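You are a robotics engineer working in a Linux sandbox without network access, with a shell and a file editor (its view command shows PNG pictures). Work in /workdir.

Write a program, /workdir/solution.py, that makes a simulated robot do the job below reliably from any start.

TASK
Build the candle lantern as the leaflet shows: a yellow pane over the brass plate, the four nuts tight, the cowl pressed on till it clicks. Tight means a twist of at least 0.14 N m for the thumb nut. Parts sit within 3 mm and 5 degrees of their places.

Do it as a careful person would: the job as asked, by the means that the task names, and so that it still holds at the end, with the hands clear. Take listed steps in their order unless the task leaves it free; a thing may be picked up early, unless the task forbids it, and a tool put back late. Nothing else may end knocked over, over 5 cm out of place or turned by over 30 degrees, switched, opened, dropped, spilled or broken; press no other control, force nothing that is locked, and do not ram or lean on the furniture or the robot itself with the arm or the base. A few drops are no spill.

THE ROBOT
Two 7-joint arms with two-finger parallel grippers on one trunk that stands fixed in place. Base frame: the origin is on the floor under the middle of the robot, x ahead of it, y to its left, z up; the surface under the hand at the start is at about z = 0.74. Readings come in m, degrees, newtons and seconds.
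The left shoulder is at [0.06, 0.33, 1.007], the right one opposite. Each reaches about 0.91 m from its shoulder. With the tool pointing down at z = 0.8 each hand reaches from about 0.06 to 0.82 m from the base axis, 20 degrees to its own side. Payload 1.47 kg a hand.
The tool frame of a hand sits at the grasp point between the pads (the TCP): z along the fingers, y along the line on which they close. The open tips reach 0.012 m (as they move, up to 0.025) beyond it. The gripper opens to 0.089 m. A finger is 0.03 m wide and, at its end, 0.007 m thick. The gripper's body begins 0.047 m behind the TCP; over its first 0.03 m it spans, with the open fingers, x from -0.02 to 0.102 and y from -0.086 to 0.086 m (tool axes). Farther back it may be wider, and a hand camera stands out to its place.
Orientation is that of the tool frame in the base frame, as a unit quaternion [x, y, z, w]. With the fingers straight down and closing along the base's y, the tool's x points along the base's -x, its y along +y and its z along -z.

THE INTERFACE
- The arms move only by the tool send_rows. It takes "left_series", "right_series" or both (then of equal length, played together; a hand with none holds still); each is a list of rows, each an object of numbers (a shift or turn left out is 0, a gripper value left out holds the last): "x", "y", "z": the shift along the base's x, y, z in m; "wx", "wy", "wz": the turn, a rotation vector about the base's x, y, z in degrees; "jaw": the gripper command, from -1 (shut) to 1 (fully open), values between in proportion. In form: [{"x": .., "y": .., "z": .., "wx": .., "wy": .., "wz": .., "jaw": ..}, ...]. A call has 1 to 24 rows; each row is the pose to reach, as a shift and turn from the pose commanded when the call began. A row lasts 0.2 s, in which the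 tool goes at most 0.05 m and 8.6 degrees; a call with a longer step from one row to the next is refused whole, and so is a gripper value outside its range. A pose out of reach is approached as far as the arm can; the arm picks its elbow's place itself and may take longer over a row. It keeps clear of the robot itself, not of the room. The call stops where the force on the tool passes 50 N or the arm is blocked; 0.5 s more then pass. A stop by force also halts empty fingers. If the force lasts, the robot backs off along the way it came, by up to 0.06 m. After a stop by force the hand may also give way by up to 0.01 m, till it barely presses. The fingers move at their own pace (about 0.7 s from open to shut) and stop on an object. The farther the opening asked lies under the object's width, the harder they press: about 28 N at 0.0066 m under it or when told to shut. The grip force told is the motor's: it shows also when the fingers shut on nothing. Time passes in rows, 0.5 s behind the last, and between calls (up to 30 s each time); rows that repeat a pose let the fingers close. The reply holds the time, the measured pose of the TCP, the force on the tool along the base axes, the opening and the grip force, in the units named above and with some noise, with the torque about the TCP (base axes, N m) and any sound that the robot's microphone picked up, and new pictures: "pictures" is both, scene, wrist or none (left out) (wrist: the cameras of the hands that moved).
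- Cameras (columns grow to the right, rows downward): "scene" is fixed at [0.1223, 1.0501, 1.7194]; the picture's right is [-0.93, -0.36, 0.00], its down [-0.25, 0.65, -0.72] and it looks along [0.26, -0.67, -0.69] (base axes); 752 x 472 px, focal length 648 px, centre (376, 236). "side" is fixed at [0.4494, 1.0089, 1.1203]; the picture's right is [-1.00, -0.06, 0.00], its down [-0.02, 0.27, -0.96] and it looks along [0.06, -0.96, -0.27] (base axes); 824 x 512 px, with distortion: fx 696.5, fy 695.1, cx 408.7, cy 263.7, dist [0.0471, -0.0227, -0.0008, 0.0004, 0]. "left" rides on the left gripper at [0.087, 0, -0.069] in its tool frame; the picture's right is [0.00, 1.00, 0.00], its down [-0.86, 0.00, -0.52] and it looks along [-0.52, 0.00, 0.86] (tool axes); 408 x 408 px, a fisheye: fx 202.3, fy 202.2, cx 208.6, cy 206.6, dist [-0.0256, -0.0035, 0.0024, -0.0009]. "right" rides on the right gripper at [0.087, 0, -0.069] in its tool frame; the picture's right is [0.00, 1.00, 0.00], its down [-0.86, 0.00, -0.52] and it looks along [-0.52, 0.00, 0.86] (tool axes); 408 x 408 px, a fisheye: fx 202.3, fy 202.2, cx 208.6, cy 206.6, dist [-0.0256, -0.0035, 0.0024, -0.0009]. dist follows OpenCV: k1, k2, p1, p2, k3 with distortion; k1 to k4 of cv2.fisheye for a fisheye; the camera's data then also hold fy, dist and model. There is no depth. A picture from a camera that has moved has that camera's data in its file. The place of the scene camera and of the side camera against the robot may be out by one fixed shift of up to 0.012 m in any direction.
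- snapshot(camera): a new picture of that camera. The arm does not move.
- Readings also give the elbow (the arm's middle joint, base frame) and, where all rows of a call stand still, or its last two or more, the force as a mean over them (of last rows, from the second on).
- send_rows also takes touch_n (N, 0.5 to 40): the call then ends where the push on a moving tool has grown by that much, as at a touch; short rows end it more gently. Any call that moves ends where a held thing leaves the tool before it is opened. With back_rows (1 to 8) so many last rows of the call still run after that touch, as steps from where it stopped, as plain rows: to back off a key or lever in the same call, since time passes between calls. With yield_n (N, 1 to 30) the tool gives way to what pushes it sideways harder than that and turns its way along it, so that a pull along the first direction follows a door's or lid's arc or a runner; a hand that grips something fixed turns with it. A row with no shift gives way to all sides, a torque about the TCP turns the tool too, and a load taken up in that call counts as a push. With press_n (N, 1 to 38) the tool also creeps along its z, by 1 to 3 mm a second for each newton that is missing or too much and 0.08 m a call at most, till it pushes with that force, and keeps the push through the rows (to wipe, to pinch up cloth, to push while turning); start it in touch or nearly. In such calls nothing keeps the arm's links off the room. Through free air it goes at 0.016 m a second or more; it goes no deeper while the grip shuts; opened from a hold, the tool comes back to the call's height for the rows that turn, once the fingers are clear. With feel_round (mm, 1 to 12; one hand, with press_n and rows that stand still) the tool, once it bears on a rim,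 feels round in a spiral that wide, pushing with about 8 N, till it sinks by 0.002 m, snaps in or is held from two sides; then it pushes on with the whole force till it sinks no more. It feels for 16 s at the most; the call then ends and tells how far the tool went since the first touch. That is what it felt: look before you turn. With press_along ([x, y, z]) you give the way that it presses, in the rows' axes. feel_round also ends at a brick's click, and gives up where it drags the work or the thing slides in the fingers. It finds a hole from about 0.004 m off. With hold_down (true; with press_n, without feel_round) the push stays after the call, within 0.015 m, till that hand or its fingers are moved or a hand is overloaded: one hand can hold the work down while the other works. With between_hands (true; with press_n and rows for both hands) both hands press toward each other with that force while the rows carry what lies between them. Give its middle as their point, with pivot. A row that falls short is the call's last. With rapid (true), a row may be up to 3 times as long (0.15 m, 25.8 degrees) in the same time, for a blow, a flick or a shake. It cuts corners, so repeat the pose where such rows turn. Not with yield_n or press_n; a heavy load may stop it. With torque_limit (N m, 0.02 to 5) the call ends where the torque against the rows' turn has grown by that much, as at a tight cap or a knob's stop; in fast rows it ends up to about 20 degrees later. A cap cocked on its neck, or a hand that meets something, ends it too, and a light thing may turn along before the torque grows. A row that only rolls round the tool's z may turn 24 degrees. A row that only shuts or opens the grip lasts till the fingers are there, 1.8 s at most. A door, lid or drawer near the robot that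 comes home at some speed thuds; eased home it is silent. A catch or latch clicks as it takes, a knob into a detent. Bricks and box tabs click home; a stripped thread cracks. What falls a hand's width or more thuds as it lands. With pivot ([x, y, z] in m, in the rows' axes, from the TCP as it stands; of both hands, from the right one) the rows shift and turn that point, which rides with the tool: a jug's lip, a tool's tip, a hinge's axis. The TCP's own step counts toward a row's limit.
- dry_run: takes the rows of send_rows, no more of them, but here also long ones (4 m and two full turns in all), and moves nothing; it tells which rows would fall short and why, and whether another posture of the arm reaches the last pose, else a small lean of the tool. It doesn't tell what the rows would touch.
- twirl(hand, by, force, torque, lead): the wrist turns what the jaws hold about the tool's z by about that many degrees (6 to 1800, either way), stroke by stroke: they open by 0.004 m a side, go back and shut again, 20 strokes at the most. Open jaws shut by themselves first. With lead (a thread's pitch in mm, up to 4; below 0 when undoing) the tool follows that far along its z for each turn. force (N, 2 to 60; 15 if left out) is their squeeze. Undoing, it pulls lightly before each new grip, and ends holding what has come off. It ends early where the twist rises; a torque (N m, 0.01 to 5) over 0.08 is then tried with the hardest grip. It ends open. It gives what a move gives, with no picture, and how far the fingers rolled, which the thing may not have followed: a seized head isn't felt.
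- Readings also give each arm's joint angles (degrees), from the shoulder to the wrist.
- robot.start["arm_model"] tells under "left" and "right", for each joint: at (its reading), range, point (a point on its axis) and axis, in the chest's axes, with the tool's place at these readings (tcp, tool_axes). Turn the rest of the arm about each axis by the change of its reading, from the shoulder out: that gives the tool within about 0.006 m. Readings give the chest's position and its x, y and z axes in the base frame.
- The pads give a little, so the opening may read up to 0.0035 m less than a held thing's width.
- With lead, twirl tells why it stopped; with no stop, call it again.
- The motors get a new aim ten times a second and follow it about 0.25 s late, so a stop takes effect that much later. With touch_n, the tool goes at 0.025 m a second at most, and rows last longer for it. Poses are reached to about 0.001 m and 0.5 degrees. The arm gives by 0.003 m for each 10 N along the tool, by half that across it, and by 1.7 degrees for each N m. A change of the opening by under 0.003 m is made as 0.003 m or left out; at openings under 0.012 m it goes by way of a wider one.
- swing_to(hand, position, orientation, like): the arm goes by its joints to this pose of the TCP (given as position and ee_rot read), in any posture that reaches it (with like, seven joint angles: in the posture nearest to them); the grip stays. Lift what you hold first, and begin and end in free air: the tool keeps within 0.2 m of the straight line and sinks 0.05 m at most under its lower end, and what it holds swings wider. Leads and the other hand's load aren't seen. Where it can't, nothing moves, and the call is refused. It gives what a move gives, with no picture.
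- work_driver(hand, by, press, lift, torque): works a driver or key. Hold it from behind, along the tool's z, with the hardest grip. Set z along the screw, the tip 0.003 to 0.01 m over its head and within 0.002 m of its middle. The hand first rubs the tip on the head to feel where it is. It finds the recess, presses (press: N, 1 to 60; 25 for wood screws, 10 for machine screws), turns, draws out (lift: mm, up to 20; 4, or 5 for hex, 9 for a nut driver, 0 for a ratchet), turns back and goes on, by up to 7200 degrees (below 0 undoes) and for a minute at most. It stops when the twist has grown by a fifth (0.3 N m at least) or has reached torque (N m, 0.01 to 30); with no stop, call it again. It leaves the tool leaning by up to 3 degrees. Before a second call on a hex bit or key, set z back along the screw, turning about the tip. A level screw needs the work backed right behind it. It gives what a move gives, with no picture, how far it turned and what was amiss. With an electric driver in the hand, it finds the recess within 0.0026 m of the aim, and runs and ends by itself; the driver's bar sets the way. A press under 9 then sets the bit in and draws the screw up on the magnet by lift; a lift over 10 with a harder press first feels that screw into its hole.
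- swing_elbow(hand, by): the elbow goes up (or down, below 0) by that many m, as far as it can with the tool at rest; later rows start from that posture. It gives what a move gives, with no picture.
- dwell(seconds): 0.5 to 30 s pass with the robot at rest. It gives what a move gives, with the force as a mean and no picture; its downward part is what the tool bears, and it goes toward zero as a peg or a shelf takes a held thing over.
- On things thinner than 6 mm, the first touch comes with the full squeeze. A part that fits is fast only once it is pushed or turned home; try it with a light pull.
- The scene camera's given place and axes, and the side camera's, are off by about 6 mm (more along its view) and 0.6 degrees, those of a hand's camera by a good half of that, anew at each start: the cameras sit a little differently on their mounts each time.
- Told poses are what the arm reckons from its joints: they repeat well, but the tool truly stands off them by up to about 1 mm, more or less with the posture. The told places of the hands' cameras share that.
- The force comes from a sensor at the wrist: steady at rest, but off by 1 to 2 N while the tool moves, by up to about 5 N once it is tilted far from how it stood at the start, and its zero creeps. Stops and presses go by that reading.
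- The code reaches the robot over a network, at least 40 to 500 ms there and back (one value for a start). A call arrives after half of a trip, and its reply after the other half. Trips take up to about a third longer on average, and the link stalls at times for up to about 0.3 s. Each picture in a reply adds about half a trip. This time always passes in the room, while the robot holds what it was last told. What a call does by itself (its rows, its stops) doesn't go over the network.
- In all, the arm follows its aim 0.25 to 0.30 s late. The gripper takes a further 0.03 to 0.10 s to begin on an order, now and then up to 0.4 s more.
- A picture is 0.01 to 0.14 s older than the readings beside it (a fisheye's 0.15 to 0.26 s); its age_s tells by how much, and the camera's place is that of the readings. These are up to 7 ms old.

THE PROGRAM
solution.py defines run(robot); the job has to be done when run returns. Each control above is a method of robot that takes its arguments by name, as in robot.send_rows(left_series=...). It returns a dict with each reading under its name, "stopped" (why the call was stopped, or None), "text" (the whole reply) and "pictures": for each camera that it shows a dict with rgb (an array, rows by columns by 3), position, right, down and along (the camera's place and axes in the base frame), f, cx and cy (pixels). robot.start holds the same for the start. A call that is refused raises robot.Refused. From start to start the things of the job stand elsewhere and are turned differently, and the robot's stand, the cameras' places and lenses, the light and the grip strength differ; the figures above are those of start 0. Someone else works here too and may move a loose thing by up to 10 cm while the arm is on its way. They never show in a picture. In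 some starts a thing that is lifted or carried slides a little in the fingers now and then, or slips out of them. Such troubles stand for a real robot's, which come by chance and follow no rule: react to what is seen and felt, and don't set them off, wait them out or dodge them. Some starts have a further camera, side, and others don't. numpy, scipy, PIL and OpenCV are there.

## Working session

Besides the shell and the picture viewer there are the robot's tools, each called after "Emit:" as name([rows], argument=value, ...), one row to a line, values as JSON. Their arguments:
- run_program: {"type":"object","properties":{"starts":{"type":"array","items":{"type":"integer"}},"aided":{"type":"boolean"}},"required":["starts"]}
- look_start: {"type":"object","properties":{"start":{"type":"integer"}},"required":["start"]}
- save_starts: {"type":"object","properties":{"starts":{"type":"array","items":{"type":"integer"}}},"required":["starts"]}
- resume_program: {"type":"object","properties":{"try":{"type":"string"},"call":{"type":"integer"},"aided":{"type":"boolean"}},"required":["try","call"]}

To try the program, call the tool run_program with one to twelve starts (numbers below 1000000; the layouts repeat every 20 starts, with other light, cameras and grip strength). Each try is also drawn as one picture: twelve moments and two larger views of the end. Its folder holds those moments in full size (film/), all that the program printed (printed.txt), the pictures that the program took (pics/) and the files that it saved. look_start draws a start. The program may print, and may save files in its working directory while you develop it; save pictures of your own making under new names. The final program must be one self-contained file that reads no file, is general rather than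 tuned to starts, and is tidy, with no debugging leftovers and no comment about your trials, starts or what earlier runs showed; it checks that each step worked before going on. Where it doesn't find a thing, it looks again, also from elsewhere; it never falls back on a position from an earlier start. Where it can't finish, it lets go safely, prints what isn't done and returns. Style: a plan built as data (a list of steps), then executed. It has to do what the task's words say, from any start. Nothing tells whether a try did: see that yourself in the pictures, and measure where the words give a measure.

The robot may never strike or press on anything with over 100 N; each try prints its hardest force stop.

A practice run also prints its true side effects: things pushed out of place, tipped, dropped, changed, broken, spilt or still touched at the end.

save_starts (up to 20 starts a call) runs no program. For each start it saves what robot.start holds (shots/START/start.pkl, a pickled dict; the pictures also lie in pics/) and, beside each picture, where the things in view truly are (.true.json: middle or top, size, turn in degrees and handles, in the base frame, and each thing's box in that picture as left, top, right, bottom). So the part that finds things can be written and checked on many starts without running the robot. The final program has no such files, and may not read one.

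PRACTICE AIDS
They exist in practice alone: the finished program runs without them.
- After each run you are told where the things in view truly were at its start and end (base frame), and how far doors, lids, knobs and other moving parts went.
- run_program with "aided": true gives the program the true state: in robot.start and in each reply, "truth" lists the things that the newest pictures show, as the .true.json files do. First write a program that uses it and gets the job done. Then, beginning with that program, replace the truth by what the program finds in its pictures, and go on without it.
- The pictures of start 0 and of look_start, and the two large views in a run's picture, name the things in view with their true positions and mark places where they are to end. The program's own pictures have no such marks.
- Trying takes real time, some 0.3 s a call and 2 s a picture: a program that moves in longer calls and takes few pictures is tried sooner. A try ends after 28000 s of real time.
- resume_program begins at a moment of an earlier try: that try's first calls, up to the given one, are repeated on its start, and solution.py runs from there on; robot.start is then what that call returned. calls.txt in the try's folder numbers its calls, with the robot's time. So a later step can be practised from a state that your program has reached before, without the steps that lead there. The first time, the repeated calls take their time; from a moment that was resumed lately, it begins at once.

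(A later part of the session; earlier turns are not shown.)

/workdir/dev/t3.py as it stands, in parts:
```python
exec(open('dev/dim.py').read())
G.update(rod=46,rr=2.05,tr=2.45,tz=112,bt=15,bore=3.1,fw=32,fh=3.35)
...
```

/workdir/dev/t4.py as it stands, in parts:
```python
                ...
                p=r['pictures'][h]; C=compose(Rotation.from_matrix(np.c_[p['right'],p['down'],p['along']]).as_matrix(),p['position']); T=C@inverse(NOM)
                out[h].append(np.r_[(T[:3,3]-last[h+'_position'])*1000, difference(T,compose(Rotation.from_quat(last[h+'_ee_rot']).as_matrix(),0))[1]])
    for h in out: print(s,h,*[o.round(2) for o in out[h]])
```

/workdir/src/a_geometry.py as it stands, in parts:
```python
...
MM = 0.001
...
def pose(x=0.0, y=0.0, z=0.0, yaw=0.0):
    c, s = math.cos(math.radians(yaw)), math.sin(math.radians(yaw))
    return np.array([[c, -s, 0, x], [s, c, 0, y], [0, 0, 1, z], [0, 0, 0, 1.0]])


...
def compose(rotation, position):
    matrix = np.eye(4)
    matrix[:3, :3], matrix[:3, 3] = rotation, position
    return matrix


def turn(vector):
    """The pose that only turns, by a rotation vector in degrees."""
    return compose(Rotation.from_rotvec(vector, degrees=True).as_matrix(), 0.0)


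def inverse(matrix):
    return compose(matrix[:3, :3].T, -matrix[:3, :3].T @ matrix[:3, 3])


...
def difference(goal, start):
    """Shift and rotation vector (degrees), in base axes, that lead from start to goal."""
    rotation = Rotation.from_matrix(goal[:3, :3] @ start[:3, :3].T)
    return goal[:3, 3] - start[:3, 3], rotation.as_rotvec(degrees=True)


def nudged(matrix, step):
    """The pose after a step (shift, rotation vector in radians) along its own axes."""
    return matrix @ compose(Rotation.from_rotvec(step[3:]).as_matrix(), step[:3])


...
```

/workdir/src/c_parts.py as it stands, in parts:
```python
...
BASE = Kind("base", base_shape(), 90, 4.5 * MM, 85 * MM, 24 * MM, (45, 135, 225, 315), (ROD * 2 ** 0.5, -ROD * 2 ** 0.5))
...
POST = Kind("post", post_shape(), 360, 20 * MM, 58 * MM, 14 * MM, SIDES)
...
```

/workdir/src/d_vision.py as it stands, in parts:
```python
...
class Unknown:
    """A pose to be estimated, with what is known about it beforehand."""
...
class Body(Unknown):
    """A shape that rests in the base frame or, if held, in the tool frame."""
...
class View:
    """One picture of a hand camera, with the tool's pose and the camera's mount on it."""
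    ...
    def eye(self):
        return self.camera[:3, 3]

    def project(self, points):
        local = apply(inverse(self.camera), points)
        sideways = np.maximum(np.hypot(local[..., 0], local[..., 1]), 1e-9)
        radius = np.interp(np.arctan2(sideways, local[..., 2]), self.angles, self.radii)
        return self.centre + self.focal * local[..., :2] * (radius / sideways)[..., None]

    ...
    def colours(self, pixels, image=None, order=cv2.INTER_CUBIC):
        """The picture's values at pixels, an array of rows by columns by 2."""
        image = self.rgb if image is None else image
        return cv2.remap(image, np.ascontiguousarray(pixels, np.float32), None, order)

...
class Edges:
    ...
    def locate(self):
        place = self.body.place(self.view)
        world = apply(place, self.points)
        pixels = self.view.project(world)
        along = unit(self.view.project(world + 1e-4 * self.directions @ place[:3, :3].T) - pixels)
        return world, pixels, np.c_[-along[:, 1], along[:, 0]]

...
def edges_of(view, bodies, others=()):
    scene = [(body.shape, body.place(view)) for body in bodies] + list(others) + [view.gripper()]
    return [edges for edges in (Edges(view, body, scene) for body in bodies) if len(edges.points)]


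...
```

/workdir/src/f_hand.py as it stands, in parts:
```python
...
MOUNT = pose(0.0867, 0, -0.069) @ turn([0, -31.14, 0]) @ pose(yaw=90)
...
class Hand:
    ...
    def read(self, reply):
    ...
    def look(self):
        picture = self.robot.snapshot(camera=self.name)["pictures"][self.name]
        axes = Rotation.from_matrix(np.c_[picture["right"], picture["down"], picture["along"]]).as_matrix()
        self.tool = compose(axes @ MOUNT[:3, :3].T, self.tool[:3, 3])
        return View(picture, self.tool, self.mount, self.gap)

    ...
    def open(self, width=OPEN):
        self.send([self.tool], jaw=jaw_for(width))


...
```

View /workdir/runs/007_start0/film.png

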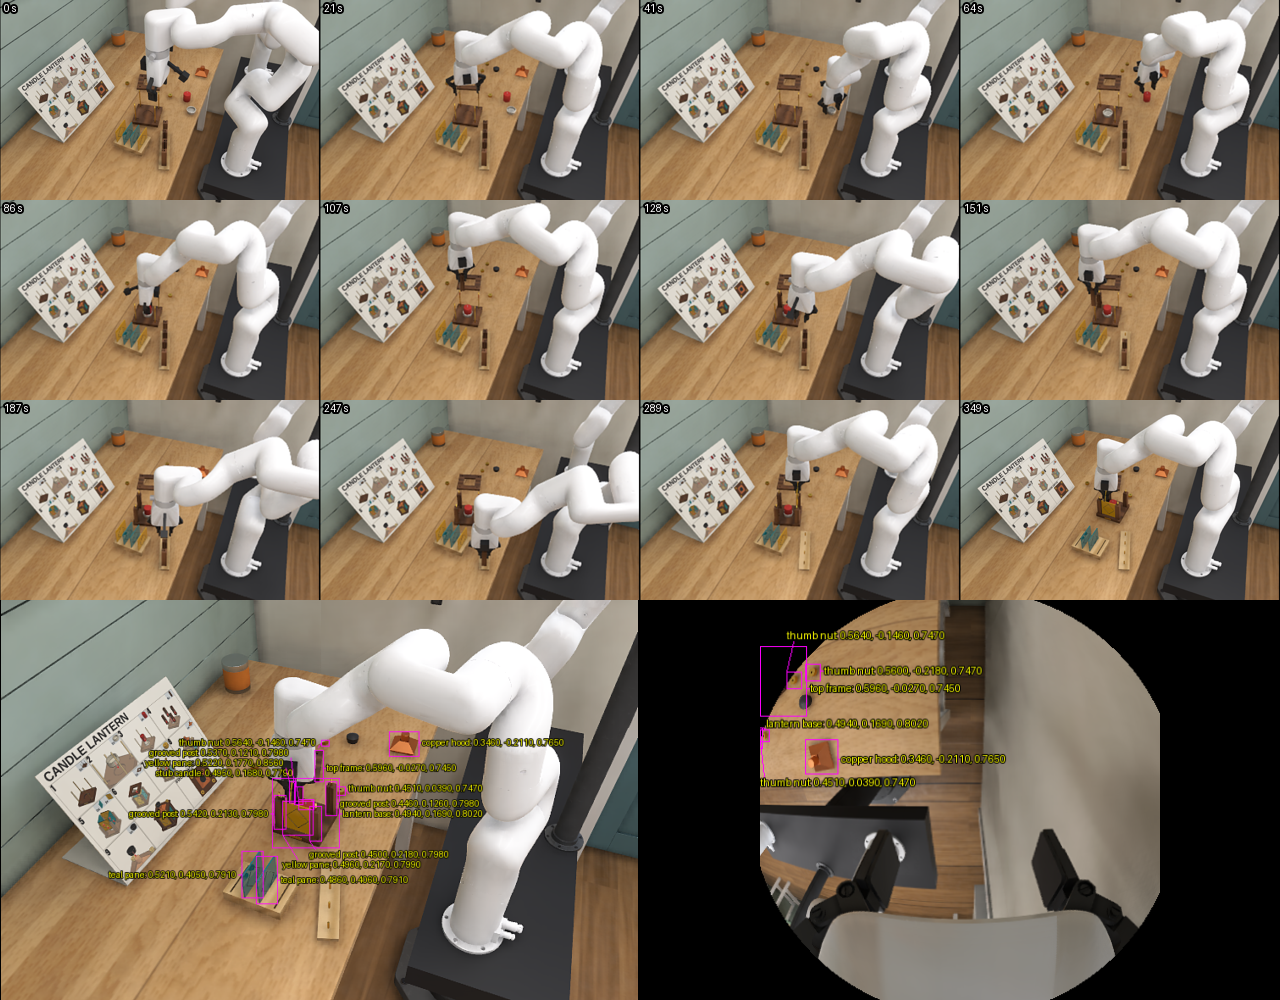

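```bash
cd /workdir && grep -E "^[0-9]+: (STEP|lowered|over|around|shut|lantern|error)" runs/007_start0/dbg.txt | cut -c1-130 | sed -n 55,125p; python - <<'E'
import pickle
L=pickle.load(open('runs/007_start0/log.pkl','rb'))
for i,(n,k,r) in enumerate(L):
    if 'feel_round' in k: print(i,[l for l in r['text'].split('\n') if not l.startswith(('left_','right_','chest'))])
print(L[83][2]['stopped'])
E
```

```text
109: lantern [base [508.17 214.27 740.29] yaw -77.44 n [-0.33  0.  ] sup 0.72/569] 0.74 [ 0.01  0.    0.11  0.01 -0.03  0.  ]
109: error [0.36 0.71] 0.39 [-0.41 -0.1   0.39]
111: lowered 30.72 12 [ 0.3 -0.1 -0.3] [-0.02  0.04  0.  ] stopped in row 12 (l 111
114: lowered 27.34 12 [0.2 0.5 0.8] [0.03 0.03 0.01] 114
116: STEP post 3 over its rod 2.165 left 116
120: over [post [351.7  395.36 749.91] yaw 108.14 n [0.02 0.02] sup 0.97/145]
122: around [post [351.76 394.85 749.77] yaw 107.87 n [0.04 0.02] sup 0.99/118] [-0.07 -0.36 83.53]
123: shut 0.02 [0.4 0.2 0.6]
129: lantern [base [505.02 213.28 740.16] yaw -74.76 n [-0.34 -0.  ] sup 0.79/447] 0.81 [-0.02 -0.12 -0.24  0.01  0.01 -0.01]
129: error [-5.2  -4.04] 2.86 [0.   0.17 2.86]
131: lantern [base [504.93 213.37 740.22] yaw -74.57 n [-0.32 -0.1 ] sup 0.74/413] 0.78 [ 0.05 -0.1   0.09  0.01  0.03 -0.01]
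131: error [-0.6   0.48] 0.31 [0.11 0.2  0.31]
133: lantern [base [504.9  213.48 740.1 ] yaw -74.62 n [-0.27 -0.03] sup 0.77/435] 0.8 [-0.   -0.02 -0.29  0.03 -0.01 -0.  ]
133: error [ 0.46 -0.25] -0.19 [ 0.22 -0.24 -0.19]
135: lantern [base [504.59 213.38 740.12] yaw -74.68 n [-0.26 -0.11] sup 0.79/415] 0.8 [ 0.    0.02 -0.07 -0.    0.02  0.  ]
135: error [0.08 1.11] -0.22 [ 0.17  0.22 -0.22]
137: lantern [base [504.76 213.05 740.05] yaw -74.56 n [-0.29 -0.07] sup 0.75/433] 0.78 [ 0.01  0.02 -0.17 -0.01 -0.01 -0.  ]
137: error [-0.61 -1.5 ] 0.37 [-0.37  0.02  0.37]
139: lowered 15.36 12 [-0.3  0.5  1.8] [0.   0.11 0.01] stopped in row 13 (l 139
142: lowered 12.16 12 [-0.3  0.3  1.6] [0.11 0.04 0.  ] 142
144: STEP post 4 over its rod 1.942 left 144
147: over [post [335.43 443.21 749.95] yaw -70.64 n [-0.1  -0.04] sup 0.98/176]
149: over [post [335.45 443.78 749.85] yaw -70.60 n [-0.15 -0.08] sup 0.96/175]
151: around [post [335.32 443.46 749.77] yaw -71.18 n [-0.2  -0.08] sup 0.98/227] [ 0.2   0.02 83.84]
152: shut 0.02 [ 0.2 -0.1  0.3]
157: lantern [base [503.   210.04 740.21] yaw -73.58 n [-0.26 -0.19] sup 0.78/345] 0.8 [-0.07  0.05  0.24 -0.06  0.   -0.01]
157: error [-0.21 -4.47] 1.02 [ 0.01 -0.39  1.02]
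159: lantern [base [503.4  210.37 740.21] yaw -73.40 n [-0.21 -0.23] sup 0.78/358] 0.8 [ 0.05  0.04 -0.06 -0.01  0.03  0.  ]
159: error [-0.01 -0.38] 0.21 [-0.14  0.19  0.21]
161: lantern [base [503.06 210.43 740.23] yaw -73.52 n [-0.19 -0.26] sup 0.79/354] 0.83 [ 0.02 -0.01 -0.03 -0.01  0.    0.  ]
161: error [-0.39 -0.24] -0.39 [-0.14  0.13 -0.39]
163: lantern [base [503.   210.63 740.37] yaw -73.61 n [-0.16 -0.18] sup 0.77/341] 0.8 [-0.01 -0.03  0.23  0.02  0.01  0.  ]
163: error [-0.46  1.28] 0.03 [ 0.41 -0.15  0.03]
165: lantern [base [503.05 210.25 740.64] yaw -73.44 n [-0.12 -0.16] sup 0.85/291] 0.86 [ 0.08  0.04  0.4  -0.    0.01 -0.  ]
165: error [ 0.85 -0.49] 0.19 [-0.25  0.2   0.18]
167: lowered 15.13 12 [0.1 0.1 1.1] [0.03 0.07 0.  ] stopped in row 14 (l 167
170: STEP yellow pane 1 into its grooves 2.091 left 170
173: over [yellow pane [557.26 386.05 748.  ] yaw -93.37 n [0. 0.] sup 0.66/192]
175: over [yellow pane [557.43 386.28 748.02] yaw -93.60 n [-0.06  0.01] sup 0.60/188]
177: around [yellow pane [557.28 386.52 748.06] yaw -93.41 n [ 0.27 -0.01] sup 0.64/293] [-0.15  0.01 80.64]
178: shut 0.0028 [ 0.3  0.  -0.2]
183: lantern [base [503.28 210.57 740.73] yaw -73.81 n [-0.17 -0.18] sup 0.82/85] 0.85 [ 0.03  0.04  0.25 -0.03 -0.    0.01]
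183: error [0.95 0.42] -1.17 [ 0.19 -0.43 -1.14]
185: lantern [base [503.24 209.07 740.73] yaw -72.45 n [-0.17 -0.17] sup 0.51/49] 0.85 [ 0.04  0.05  0.02  0.02 -0.    0.01]
185: error [ 0.62 -1.93] 1.25 [-0.01  0.1   1.37]
187: lantern [base [502.56 208.16 740.72] yaw -73.49 n [-0.17 -0.16] sup 0.12/25] 0.53 [-0.03 -0.82  0.01  0.07 -0.01  0.01]
187: error [-0.68 -0.15] -0.13 [-0.1   0.3   0.24]
189: lantern [base [503.29 205.33 740.72] yaw -76.46 n [-0.16 -0.14] sup 0.83/6] 0.33 [-0.04  0.03 -0.01 -0.   -0.   -0.  ]
189: error [4.68 0.95] -3.58 [ 0.08 -0.2  -2.56]
191: lantern [base [503.2  205.14 740.71] yaw -79.94 n [-0.12 -0.09] sup 0.00/0] 0.71 [ 0. -0.  0.  0.  0. -0.]
191: error [9.96 3.32] -4.68 [ 0.    0.11 -2.04]
193: lowered 16.37 15 [-0.2  0.3  0.8] [0.   0.04 0.02] stopped in row 8 (le 193
196: lowered 16.17 15 [-1.1  0.4  0.7] [-0.04 -0.02  0.01] 196
198: STEP yellow pane 2 into its grooves inf left 198
201: over [yellow pane [450.84 384.32 748.02] yaw -94.94 n [-0.04 -0.  ] sup 0.39/192]
203: over [yellow pane [450.4  381.67 748.02] yaw -94.31 n [-0.06 -0.  ] sup 0.43/280]
205: over [yellow pane [450.21 379.54 748.02] yaw -93.98 n [-0.07 -0.01] sup 0.41/192]
208: around [yellow pane [450.61 378.17 748.1 ] yaw -94.72 n [-0.2 -0. ] sup 0.33/333] [-1.15  0.56 80.4 ]
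209: shut 0.0032 [-0.7 -0.2  0.2]
215: lantern [base [503.2  205.14 740.71] yaw -83.06 n [-0.06 -0.02] sup 0.00/0] 0 [0. 0. 0. 0. 0. 0.]
215: error [-18.56  -3.86] -7.04 [ 0.19  0.27 -0.04]
217: lantern [base [503.2  205.14 740.71] yaw -86.49 n [-0.01 -0.  ] sup 0.00/0] 0 [0. 0. 0. 0. 0. 0.]
217: error [-12.59  -1.62] -11.64 [-0.09 -0.05  0.26]
219: lantern [base [503.2  205.14 740.71] yaw -87.29 n [-0. -0.] sup 0.00/0] 0 [0. 0. 0. 0. 0. 0.]
219: error [-14.2   -1.45] -13.05 [-0.24  0.76 -0.06]
59 ['t: 85.6', "left joints allow a turn about the tool's z of: [210.0, -190.0]", 'the left tool went since the first touch: [-0.0022, -0.003, -0.0116]', 'stopped in row 2 (left hand): it sank and bears again, or is held from two sides; the commanded pose is now the measured one']
113 ['t: 177.0', "left joints allow a turn about the tool's z of: [100.0, -290.0]", 'the left tool went since the first touch: [-0.0071, 0.0011, -0.0036]']
141 ['t: 233.9', "left joints allow a turn about the tool's z of: [110.0, -230.0]", 'the left tool went since the first touch: [-0.0026, -0.004, -0.0034]']
195 ['t: 316.5', "left joints allow a turn about the tool's z of: [120.0, -230.0]", 'the left tool went since the first touch: [0.0024, -0.0004, -0.0001]']
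stopped in row 14 (left hand): the force on the tool changed by as much as was asked; the commanded pose now lies on the row's line, as far along as the tool got
```

```bash
cd /workdir && cat > dev/eng.py <<'E'
import pickle,json,glob,sys,time
def dbg(*a): pass
S6=None
for f in sorted(glob.glob('/workdir/src/*.py')): exec(open(f).read())
S6=np.array([1e3,1e3,1e3,57.3,57.3,57.3])
np.set_printoptions(suppress=True,precision=2,linewidth=200)
def load(run): return pickle.load(open(glob.glob(f'/workdir/runs/{run}*/log.pkl')[0],'rb'))
def logview(L,i,mount,hand=None):
    r=L[i][2]; hand=hand or [h for h in r['pictures'] if h in('left','right')][0]; p=r['pictures'][hand]
    j=i
    while hand+'_position' not in L[j][2]: j-=1
    axes=Rotation.from_matrix(np.c_[p['right'],p['down'],p['along']]).as_matrix()
    return View(p,compose(axes@MOUNT[:3,:3].T,L[j][2][hand+'_position']),mount[hand] if isinstance(mount,dict) else mount,L[j][2][hand+'_finger_gap'])
def raw(L,i,box=None,size=500):
    r=L[i][2]; im=np.asarray(list(r['pictures'].values())[0]['rgb'])[:,:,::-1]
    if box: im=im[box[1]-box[2]:box[1]+box[2],box[0]-box[2]:box[0]+box[2]]
    im=cv2.resize(im,(size,size),interpolation=cv2.INTER_CUBIC); cv2.putText(im,str(i),(5,20),0,0.6,(255,255,255),2); return im
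def draw(view,bodies,others=(),k=3,crop=True,size=None):
    im=cv2.resize(view.rgb[:,:,::-1],None,fx=k,fy=k,interpolation=cv2.INTER_CUBIC).clip(0,255).astype(np.uint8); allp=[]
    for e in edges_of(view,bodies,others):
        px=e.locate()[1]; allp.append(px)
        for p,b in zip(px,e.border):
            q=np.round((p+0.5)*k-0.5).astype(int); cv2.circle(im,(int(q[0]),int(q[1])),0 if k<5 else 1,(0,255,0) if b else (255,255,0),-1)
    if crop and allp:
        a=np.vstack(allp); c=(a.min(0)+a.max(0))/2; r=(a.max(0)-a.min(0)).max()/2+8
        x0,y0=np.maximum((c-r)*k,0).astype(int); im=im[y0:y0+int(2*r*k),x0:x0+int(2*r*k)]
    return cv2.resize(im,(size,size),interpolation=cv2.INTER_CUBIC) if size else im
def sheet(ims,cols,name='a'):
    h=max(i.shape[0] for i in ims); w=max(i.shape[1] for i in ims); rows=-(-len(ims)//cols)
    S=np.zeros((rows*h,cols*w,3),np.uint8)
    for n,i in enumerate(ims): S[n//cols*h:n//cols*h+i.shape[0],n%cols*w:n%cols*w+i.shape[1]]=i
    cv2.imwrite(f'/workdir/dev/{name}.png',S)
E
cat > dev/show.py <<'E'
exec(open('/workdir/dev/eng.py').read())
L=load(sys.argv[1]); box=eval(sys.argv[2]); ids=[int(a) for a in sys.argv[3:]]
ids=[next(j for j in range(i,-1,-1) if isinstance(L[j][2],dict) and L[j][2]['pictures']) for i in ids]
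sheet([raw(L,i,box,420) for i in ids],min(3,len(ids)))
E
python dev/show.py 007 "(208,200,130)" 28 50 54 71 76 101
```

```text
(no output)
```

View /workdir/dev/a.png

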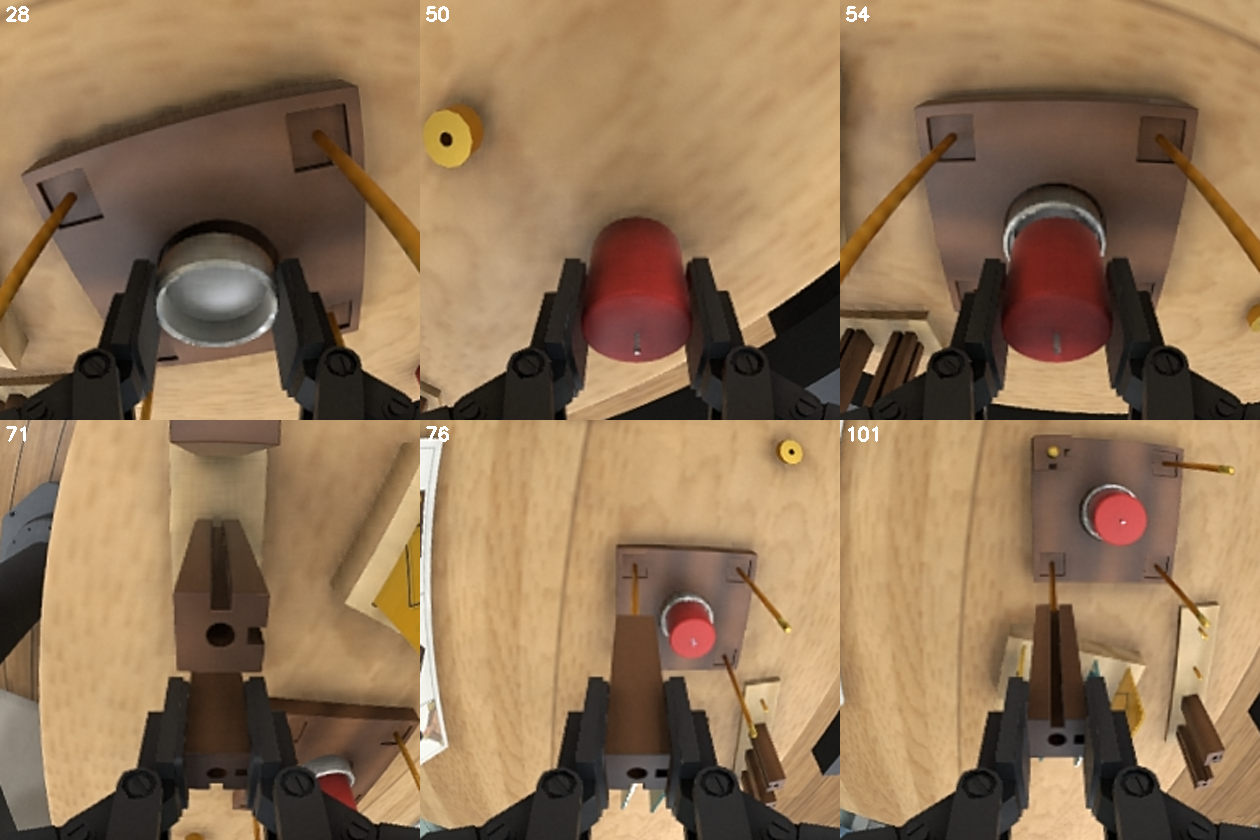

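```bash
cd /workdir && cat > dev/t5.py <<'E'
exec(open('dev/eng.py').read())
L=load('007')
def meas(r): return compose(Rotation.from_quat(r['left_ee_rot']).as_matrix(),r['left_position'])
cmd=None
for i,(n,k,r) in enumerate(L[:112]):
    if n=='swing_to' and k['hand']=='left': cmd=compose(Rotation.from_quat(k['orientation']).as_matrix(),k['position'])
    if n=='send_rows' and 'left_series' in k and cmd is not None:
        row=k['left_series'][-1]; d=np.array([row[a] for a in 'xyz']); w=np.array([row['w'+a] for a in 'xyz'])
        cmd=compose(turn(w)[:3,:3]@cmd[:3,:3],cmd[:3,3]+d)
        s,t=difference(meas(r),cmd)
        print(i,len(k['left_series']),'d',(d*1000).round(1),w.round(1),'| meas-cmd',(s*1000).round(1),t.round(2),'STOP' if r['stopped'] else '', r['left_joint angles'] if i>95 else '')
        if r['stopped']: cmd=meas(r)
E
python dev/t5.py | sed -n 6,200p | cut -c1-170; python dev/show.py 007 "(235,125,62)" 101 105 109 111 129 137
```

```text
11 2 d [0.4 0.3 0. ] [ 0.4  0.2 -0.1] | meas-cmd [-0.2 -0.2 -0.3] [-0.16 -0.29 -0.07]  
13 13 d [ 0.2  0.2 -0.1] [-0.1  0.  89.9] | meas-cmd [ 0.4 -0.1 -0.1] [-0.25 -0.12 -0.02]  
14 2 d [-0.6 -0.1 -0.5] [ 0.5 -0.  -0.1] | meas-cmd [ 0.1 -0.5  0.3] [-0.24  0.14 -0.07]  
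16 22 d [-187.7 -104.6   -0. ] [  -0.4   -0.1 -165. ] | meas-cmd [ 0.  -0.2  0.4] [0.14 0.13 0.2 ]  
17 4 d [   0.1   -0.3 -107.1] [ 0.2 -0.2 -0.2] | meas-cmd [0.  0.2 0.4] [-0.26  0.05 -0.19]  
19 3 d [ 0.4 -0.8  0. ] [0.4 0.1 0.4] | meas-cmd [-0.1 -0.   0.3] [-0.1   0.08 -0.1 ]  
21 4 d [ -0.1   0.  -29.9] [-0.1 -0.1 -0.1] | meas-cmd [0.1 0.  0.3] [-0.04  0.15  0.03]  
23 2 d [0. 0. 0.] [0. 0. 0.] | meas-cmd [ 0.4 -0.2 -0.4] [-0.04  0.15  0.03]  
25 5 d [  0.    0.  141.2] [ 0. -0.  0.] | meas-cmd [-0.2  0.2  0.1] [-0.04  0.15  0.18]  
26 7 d [188.9 106.1  -0.5] [-0.1 -0.2 40.6] | meas-cmd [0.4 0.1 0. ] [ 0.14  0.02 -0.08]  
27 5 d [  -0.6    0.1 -120.1] [-0.3  0.1  0.3] | meas-cmd [-0.3  0.4 -0.6] [-0.17  0.21  0.12]  
29 3 d [-0.1 -1.4  0.8] [ 0.4 -0.1 -0.5] | meas-cmd [ 0.5 -0.4 -0.2] [ 0.06 -0.03  0.16]  
31 3 d [-0.7  0.7 -0.5] [-0.1  0.2 -0. ] | meas-cmd [-0.2 -0.2  0.1] [ 0.21 -0.2   0.16]  
33 3 d [ 0.5 -0.3 -0.1] [-0.1  0.2 -0.1] | meas-cmd [ 0.4 -0.1 -0. ] [0.21 0.1  0.33]  
35 3 d [-0.4 -0.1  0.2] [ 0.1 -0.3  0.1] | meas-cmd [-0.2 -0.1 -0.3] [-0.22 -0.14  0.25]  
37 3 d [0.4 0.1 0. ] [ 0.4  0.4 -0.1] | meas-cmd [-0.3 -0.4  0. ] [-0.15 -0.3   0.2 ]  
38 3 d [  0.1   0.2 -13.3] [-0.1  0.1 -0. ] | meas-cmd [-1.1 -0.1  4.9] [-0.15 -0.09  0.22] STOP 
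40 1 d [0. 0. 0.] [0. 0. 0.] | meas-cmd [ 0.   0.  -0.1] [0. 0. 0.]  
41 5 d [  0.    0.  125.2] [-0.  0.  0.] | meas-cmd [ 0.1 -0.1  0.6] [ 0.   -0.    0.11]  
42 7 d [-142.4 -178.7   -0.7] [ -0.4  -0.1 -40.6] | meas-cmd [ 0.1 -0.7  0.1] [0.26 0.02 0.09]  
43 3 d [  0.    0.6 -76.7] [-0.3 -0.   0. ] | meas-cmd [ 0.6  0.1 -0.3] [0.3  0.12 0.06]  
45 3 d [-1.2  0.3  0.1] [ 0.1 -0.1 -0. ] | meas-cmd [ 0.6 -0.1  0.3] [0.   0.16 0.11]  
47 6 d [ -0.   -0.2 -43.9] [ 0.2 -0.1 -0. ] | meas-cmd [ 0.1 -0.2 -0.6] [ 0.03 -0.12  0.15]  
49 2 d [0. 0. 0.] [0. 0. 0.] | meas-cmd [ 0.1 -0.1 -0.4] [ 0.03 -0.12  0.15]  
51 5 d [  0.   0. 143.] [-0. -0.  0.] | meas-cmd [0.6 0.2 0.6] [ 0.07 -0.02  0.15]  
52 8 d [143.9 177.3  -0.9] [ 0.2 -0.5 55.4] | meas-cmd [0.4 0.4 0. ] [-0.22  0.12  0.05]  
53 4 d [   0.2   -0.3 -106.9] [ 0.3 -0.1  0.1] | meas-cmd [ 0.  -0.2  0.2] [0.1  0.01 0.19]  
55 3 d [-0.4  1.   0.6] [-0.5 -0.  -0. ] | meas-cmd [ 0.3 -0.2 -0.2] [ 0.1  -0.14  0.19]  
57 4 d [  0.   -0.1 -23.9] [ 0.   0.2 -0.1] | meas-cmd [ 0.2  0.2 16.4] [ 0.07 -0.3   0.3 ] STOP 
59 2 d [0. 0. 0.] [0. 0. 0.] | meas-cmd [ -0.8  -3.1 -11.6] [-0.06  0.68 -0.11] STOP 
60 2 d [ 0.  0. -5.] [0. 0. 0.] | meas-cmd [0.  0.1 5. ] [0. 0. 0.] STOP 
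61 1 d [0. 0. 0.] [0. 0. 0.] | meas-cmd [0. 0. 0.] [0. 0. 0.]  
62 4 d [  0.    0.  104.3] [0. 0. 0.] | meas-cmd [0.3 0.5 0.1] [ 0.12 -0.1   0.11]  
63 14 d [-122.2   91.5   -0.1] [-0.4 -0.5 97.4] | meas-cmd [ 0.5  0.2 -0.6] [-0.07  0.11 -0.07]  
64 2 d [ -0.2   0.3 -20.5] [0.2 0.  0.2] | meas-cmd [-0.1 -0.1 -0.1] [-0.05 -0.05  0.17]  
66 3 d [ 1.3  0.8 -0.6] [0.  0.2 0.4] | meas-cmd [ 0.4 -0.  -0.3] [-0.16 -0.33 -0.21]  
68 7 d [ -0.5  -0.2 -51.9] [0.  0.2 0.7] | meas-cmd [ 0.3  0.4 -0.2] [0.09 0.31 0.07]  
70 2 d [0. 0. 0.] [0. 0. 0.] | meas-cmd [ 0.4  0.4 -0. ] [0.12 0.15 0.07]  
72 5 d [  0.    0.  131.7] [0. 0. 0.] | meas-cmd [ 0.2  0.2 -0.1] [0.12 0.15 0.23]  
73 21 d [ 154.6 -111.8    0.1] [   0.     0.4 -164.8] | meas-cmd [ 0.4 -0.2 -0. ] [ 0.03  0.14 -0.01]  
74 4 d [ 21.9 -15.6  -0.1] [ -0.1  -0.3 -23.3] | meas-cmd [ 0.5  0.2 -0.5] [0.01 0.05 0.12]  
75 2 d [ -0.   -0.4 -11.9] [ 0.1  0.1 -0.1] | meas-cmd [-0.4  0.1  0.1] [-0.06 -0.01  0.24]  
77 3 d [ 1.   0.8 -0.7] [ 0.1  0.1 -0.2] | meas-cmd [ 0.3 -0.2 -0.3] [-0.15 -0.12 -0.1 ]  
79 3 d [-0.1  0.6  0.4] [0.1 0.2 0.5] | meas-cmd [ 0.2  0.  -0.4] [ 0.26 -0.25  0.  ]  
81 3 d [-0.2 -0.3  0. ] [-0.3 -0.   0. ] | meas-cmd [ 0.5  0.6 -0.2] [-0.1   0.21 -0.03]  
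83 14 d [  -0.4   -0.6 -121.1] [ 0.4 -0.3 -0. ] | meas-cmd [0.4 0.5 4.2] [-0.36  0.14  0.02] STOP 
85 1 d [0. 0. 0.] [0. 0. 0.] | meas-cmd [ 0.   0.  -0.1] [0. 0. 0.]  
86 3 d [ 0.   0.  70.7] [-0. -0.  0.] | meas-cmd [ 0.  -0.3  0.8] [ 0.09 -0.07  0.  ]  
87 21 d [-169.3  151.9   -0.8] [ -0.6   0.2 163.5] | meas-cmd [0.  0.3 0.4] [-0.03 -0.21 -0.07]  
88 4 d [-24.2  21.1   0.3] [-0.1  0.2 23.4] | meas-cmd [-0.2 -0.2  0.6] [-0.01 -0.29 -0.09]  
89 2 d [  0.2   0.5 -21.4] [0.1 0.1 0. ] | meas-cmd [ 0.1 -0.4  0.5] [-0.06  0.03 -0.27]  
91 3 d [0.2 0.9 0. ] [ 0.2 -0.3  0.1] | meas-cmd [ 0.1 -0.  -0. ] [-0.14 -0.11  0.17]  
93 7 d [  0.2  -0.1 -51.6] [-0.   0.1  0.4] | meas-cmd [-0.5 -0.5  0.2] [-0.12 -0.22 -0.22]  
95 2 d [0. 0. 0.] [0. 0. 0.] | meas-cmd [-0.5 -0.5  0.4] [-0.12 -0.22 -0.22]  
97 5 d [  0.    0.  131.8] [-0.  0. -0.] | meas-cmd [-0.3  0.6  0.3] [ 0.04 -0.2  -0.22]  [6.4, -32.8, -8.5, 146.7, -5.2, 65.7, 109.8]
98 21 d [154.1 -73.2   0.1] [  -0.     0.6 -164.2] | meas-cmd [ 0.  -0.2  0.2] [0.27 0.11 0.1 ]  [31.8, -0.7, -24.7, 117.9, -0.9, 62.8, -48.0]
99 4 d [21.7 -9.7  0.2] [ -0.3   0.1 -23.8] | meas-cmd [ 0.   0.1 -0.2] [ 0.16 -0.2  -0.2 ]  [31.0, 3.8, -23.8, 113.2, 1.5, 63.2, -73.2]
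100 2 d [ -0.   -0.3 -11.7] [0.1 0.2 0.3] | meas-cmd [-0.3 -0.  -0.4] [-0.19  0.07 -0.01]  [30.7, 4.8, -23.8, 114.0, 2.3, 61.9, -73.2]
102 3 d [-0.1  0.7  0.3] [ 0.3 -0.5  0.1] | meas-cmd [ 0.6 -0.1  0.7] [-0.01  0.25 -0.13]  [30.8, 4.7, -23.7, 114.0, 1.5, 61.9, -72.6]
104 3 d [-0.8  1.3 -1.1] [-0.4 -0.2  0.7] | meas-cmd [-0.3  0.   0.3] [-0.1   0.08 -0.08]  [30.7, 4.0, -23.7, 115.0, 1.8, 61.0, -72.2]
106 3 d [0.6 0.8 0.6] [0.1 0.1 0.4] | meas-cmd [ 0.1 -0.6  0.6] [-0.16 -0.05 -0.03]  [30.6, 4.2, -23.7, 114.6, 1.8, 61.2, -71.8]
108 3 d [-0.3  0.6 -0.3] [ 0.1  0.1 -0.2] | meas-cmd [-0.3 -0.4  0.3] [0.2  0.1  0.19]  [30.6, 4.3, -23.7, 114.6, 1.4, 61.4, -71.6]
110 3 d [0.2 1.3 0.3] [-0.4 -0.1  0.4] | meas-cmd [0.1 0.1 0.6] [ 0.05  0.06 -0.2 ]  [30.3, 4.1, -23.8, 114.8, 1.9, 61.2, -72.2]
111 14 d [  -0.5   -0.5 -121.3] [0.1 0.1 0.4] | meas-cmd [ 0.6 -0.1 22.7] [-0.01 -0.   -0.18] STOP [32.2, 12.8, -25.8, 122.4, 7.7, 46.1, -75.9]
```

View /workdir/dev/a.png

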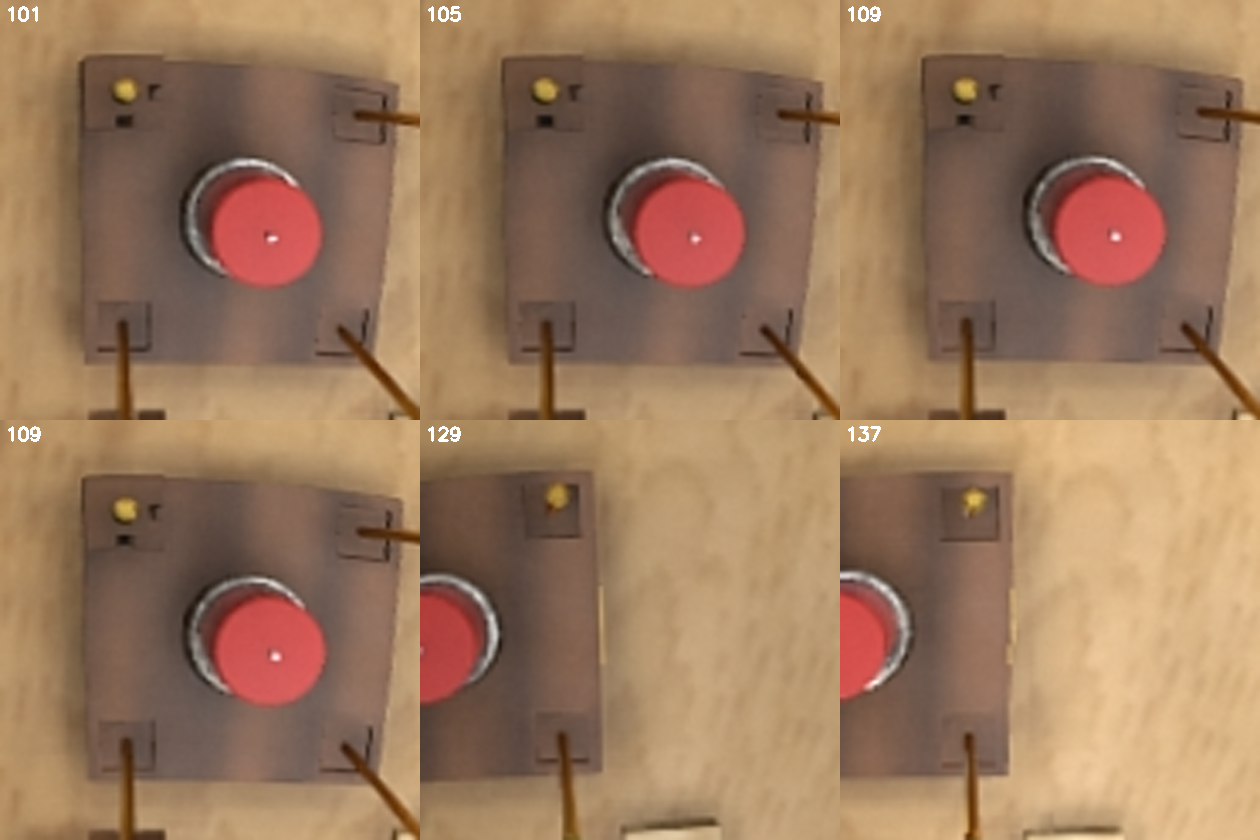

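```bash
cd /workdir && cat > dev/t6.py <<'E'
exec(open('dev/eng.py').read())
L=load('007')
m=Unknown(nudged(MOUNT,np.array([-1.02,0.21,2.44,-0.31,-0.16,-0.05])/S6),1e-3,1)
def ortho(v,x0,y0,z,n=300,res=0.001):
    X,Y=np.meshgrid(x0+(np.arange(n)-n/2)*res,y0+(np.arange(n)-n/2)*res)
    return v.colours(v.project(np.dstack([X,Y,np.full_like(X,z)])))
vs=[logview(L,i,m) for i in (101,103,105,107,109)]
for name,x,y,z,n in (('table',0.62,0.12,0.74,120),('nut',0.451,0.039,0.754,50),('base',0.506,0.211,0.756,150)):
    a=[ortho(v,x,y,z,n).mean(2).astype(np.float32) for v in vs]
    for b in a[1:]:
        W=np.eye(2,3,dtype=np.float32); cv2.findTransformECC(a[0],b,W,cv2.MOTION_EUCLIDEAN); print(name,(W@[n/2,n/2,1]-n/2).round(2),np.degrees(W[1,0]).round(2),end=' | ')
    print()
v=vs[0]
base=Body(BASE.shape,pose(0.50674,0.21196,0.74,-78.91),1e-3,1)
post=Body(POST.shape,pose(0.14e-3,0,83.9e-3,-90.09)@np.diag([-1,1,-1,1.]),1e-3,1,held=True)
sheet([raw(L,i,(208,230,60),600) for i in (76,101)],2)
E
python dev/t6.py
```

```text
table [0.63 1.9 ] -0.53 | table [0.52 1.94] -0.78 | table [0.39 1.84] -0.52 | table [0.5  3.38] -1.2 | 
nut [ 0.26 -0.29] 0.2 | nut [ 0.11 -0.4 ] -0.15 | nut [ 0.13 -0.18] 0.3 | nut [-0.12 -0.29] -0.12 | 
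base [0.65 1.19] 0.56 | base [0.8  1.55] 0.99 | base [0.87 1.71] 0.81 | base [0.91 2.94] 1.49 | 
```

View /workdir/dev/a.png

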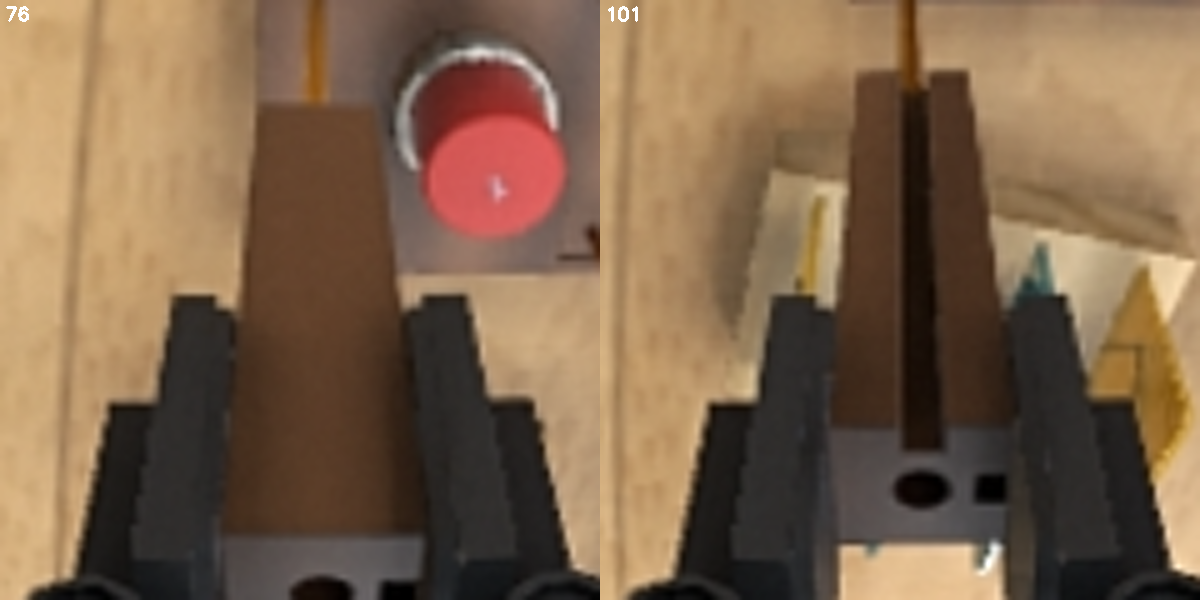

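```bash
cd /workdir && python dev/show.py 007 "(208,190,130)" 15 157 173 183 201 208
```

```text
(no output)
```

View /workdir/dev/a.png

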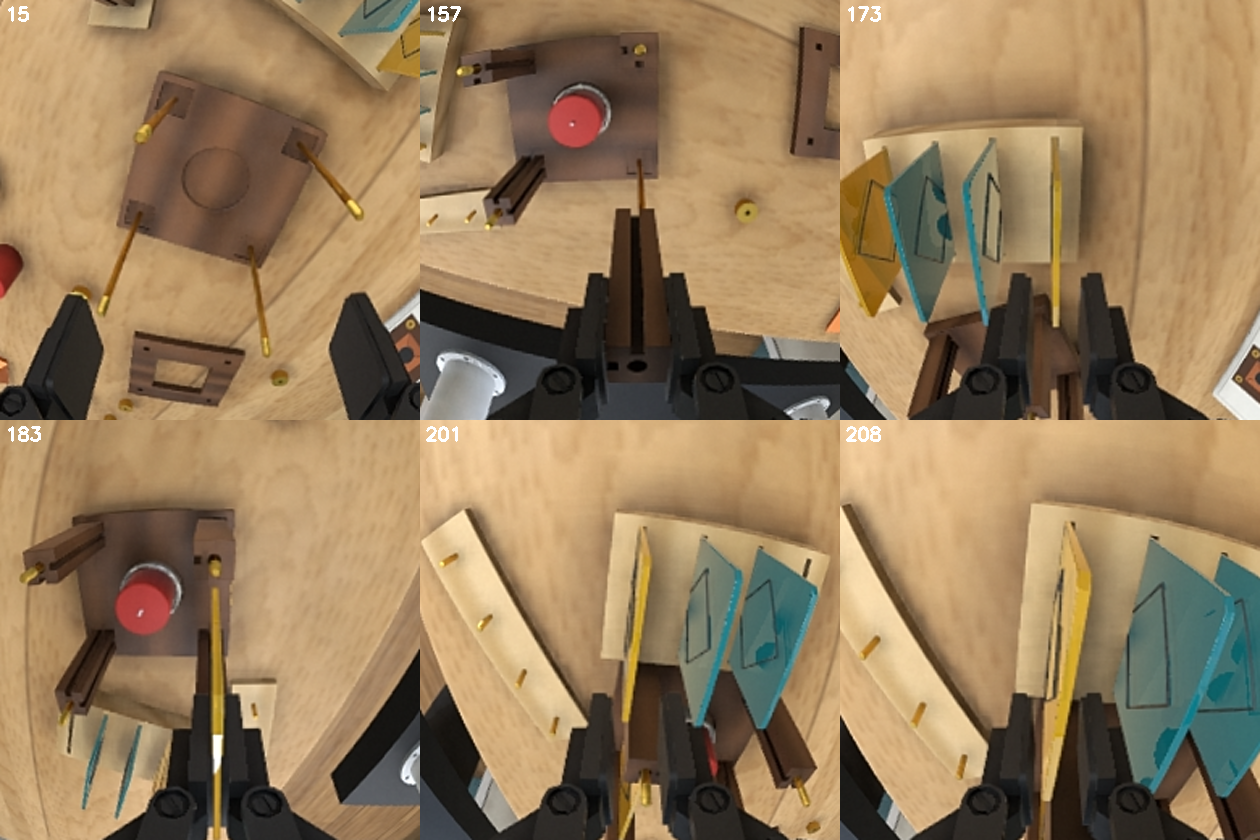

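```bash
cd /workdir && python - <<'E'
s=open('src/a_geometry.py').read()
s=s.replace('''def inverse(matrix):
    return compose(matrix[:3, :3].T, -matrix[:3, :3].T @ matrix[:3, 3])
''','''def inverse(matrix):
    return np.linalg.inv(matrix)
''')
open('src/a_geometry.py','w').write(s)
E
cat > dev/t1.py <<'E'
exec(open('dev/eng.py').read())
L=pickle.load(open('runs/005_start0/log.pkl','rb'))
mounts={h:Unknown(MOUNT,3*MM,0.4) for h in ('left','right')}
def mkview(p,mount,gap=0.0888):
    C=compose(Rotation.from_matrix(np.c_[p['right'],p['down'],p['along']]).as_matrix(),p['position'])
    return View(p,C@inverse(MOUNT),mount,gap)
V={}
for tag,c,r in L: V.setdefault((tag,c),[]).append(mkview(r['pictures'][c],mounts[c]))
G={}
def m(k): return G[k]*MM
E
cat > dev/t7.py <<'E'
exec(open('dev/dim.py').read())
print({k:len(v) for k,v in V.items()})
ims=[]
for k,vs in V.items():
    if k[0]!='base' : ims.append(cv2.resize(vs[0].rgb[90:290,108:308,::-1].astype(np.uint8),(300,300),interpolation=cv2.INTER_CUBIC)); cv2.putText(ims[-1],k[0],(5,20),0,0.6,(255,255,255),2)
sheet(ims,5)
E
python dev/t7.py; sed -n 1,40p dev/t2.py | grep -n "dimfit\|rest(" | head; cat dev/t3.py
```

```text
{('base', 'left'): 8, ('post', 'left'): 8, ('pane', 'left'): 8, ('base', 'right'): 4, ('dish', 'right'): 3, ('candle', 'right'): 3, ('nut', 'right'): 3, ('frame', 'right'): 6, ('cowl', 'right'): 6, ('hood', 'right'): 6, ('hoodside', 'right'): 1, ('cowlside', 'right'): 1, ('nutside', 'right'): 1}
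4:def dimfit(groups,params,extra,iters=(5,3,2,1.5,1.2,1,1),others=(),fscale=False):
exec(open('dev/dim.py').read())
G.update(rod=46,rr=2.05,tr=2.45,tz=112,bt=15,bore=3.1,fw=32,fh=3.35)
base=rest(base_shape(),0.506,0.211,-80)
for h in mounts: fit([(v,[base]) for v in V['base',h]],[mounts[h]]+sl(('base',h)),reaches=(8,5,3,2))
for fs in (False,True):
  for k in V:
    for v in V[k]: v.slack.value=np.eye(4); v.slack.expect(1*MM,0.15)
  dimfit([(V['base','left']+V['base','right'],[(base,base_shape)])],['bt','rod','rr','tr','tz','rt'],list(mounts.values())+sl(('base','left'),('base','right')),fscale=fs)
  showm()
  for k in V:
    if k[0]=='base':
        for v in V[k]:
            a=v.tool@v.slack.value@v.mount.value; b=v.tool@v.mount.value
            print('  ',(apply(a@inverse(b),[0.506,0.211,0.8])-[0.506,0.211,0.8])*1000,difference(a,b)[1])
```

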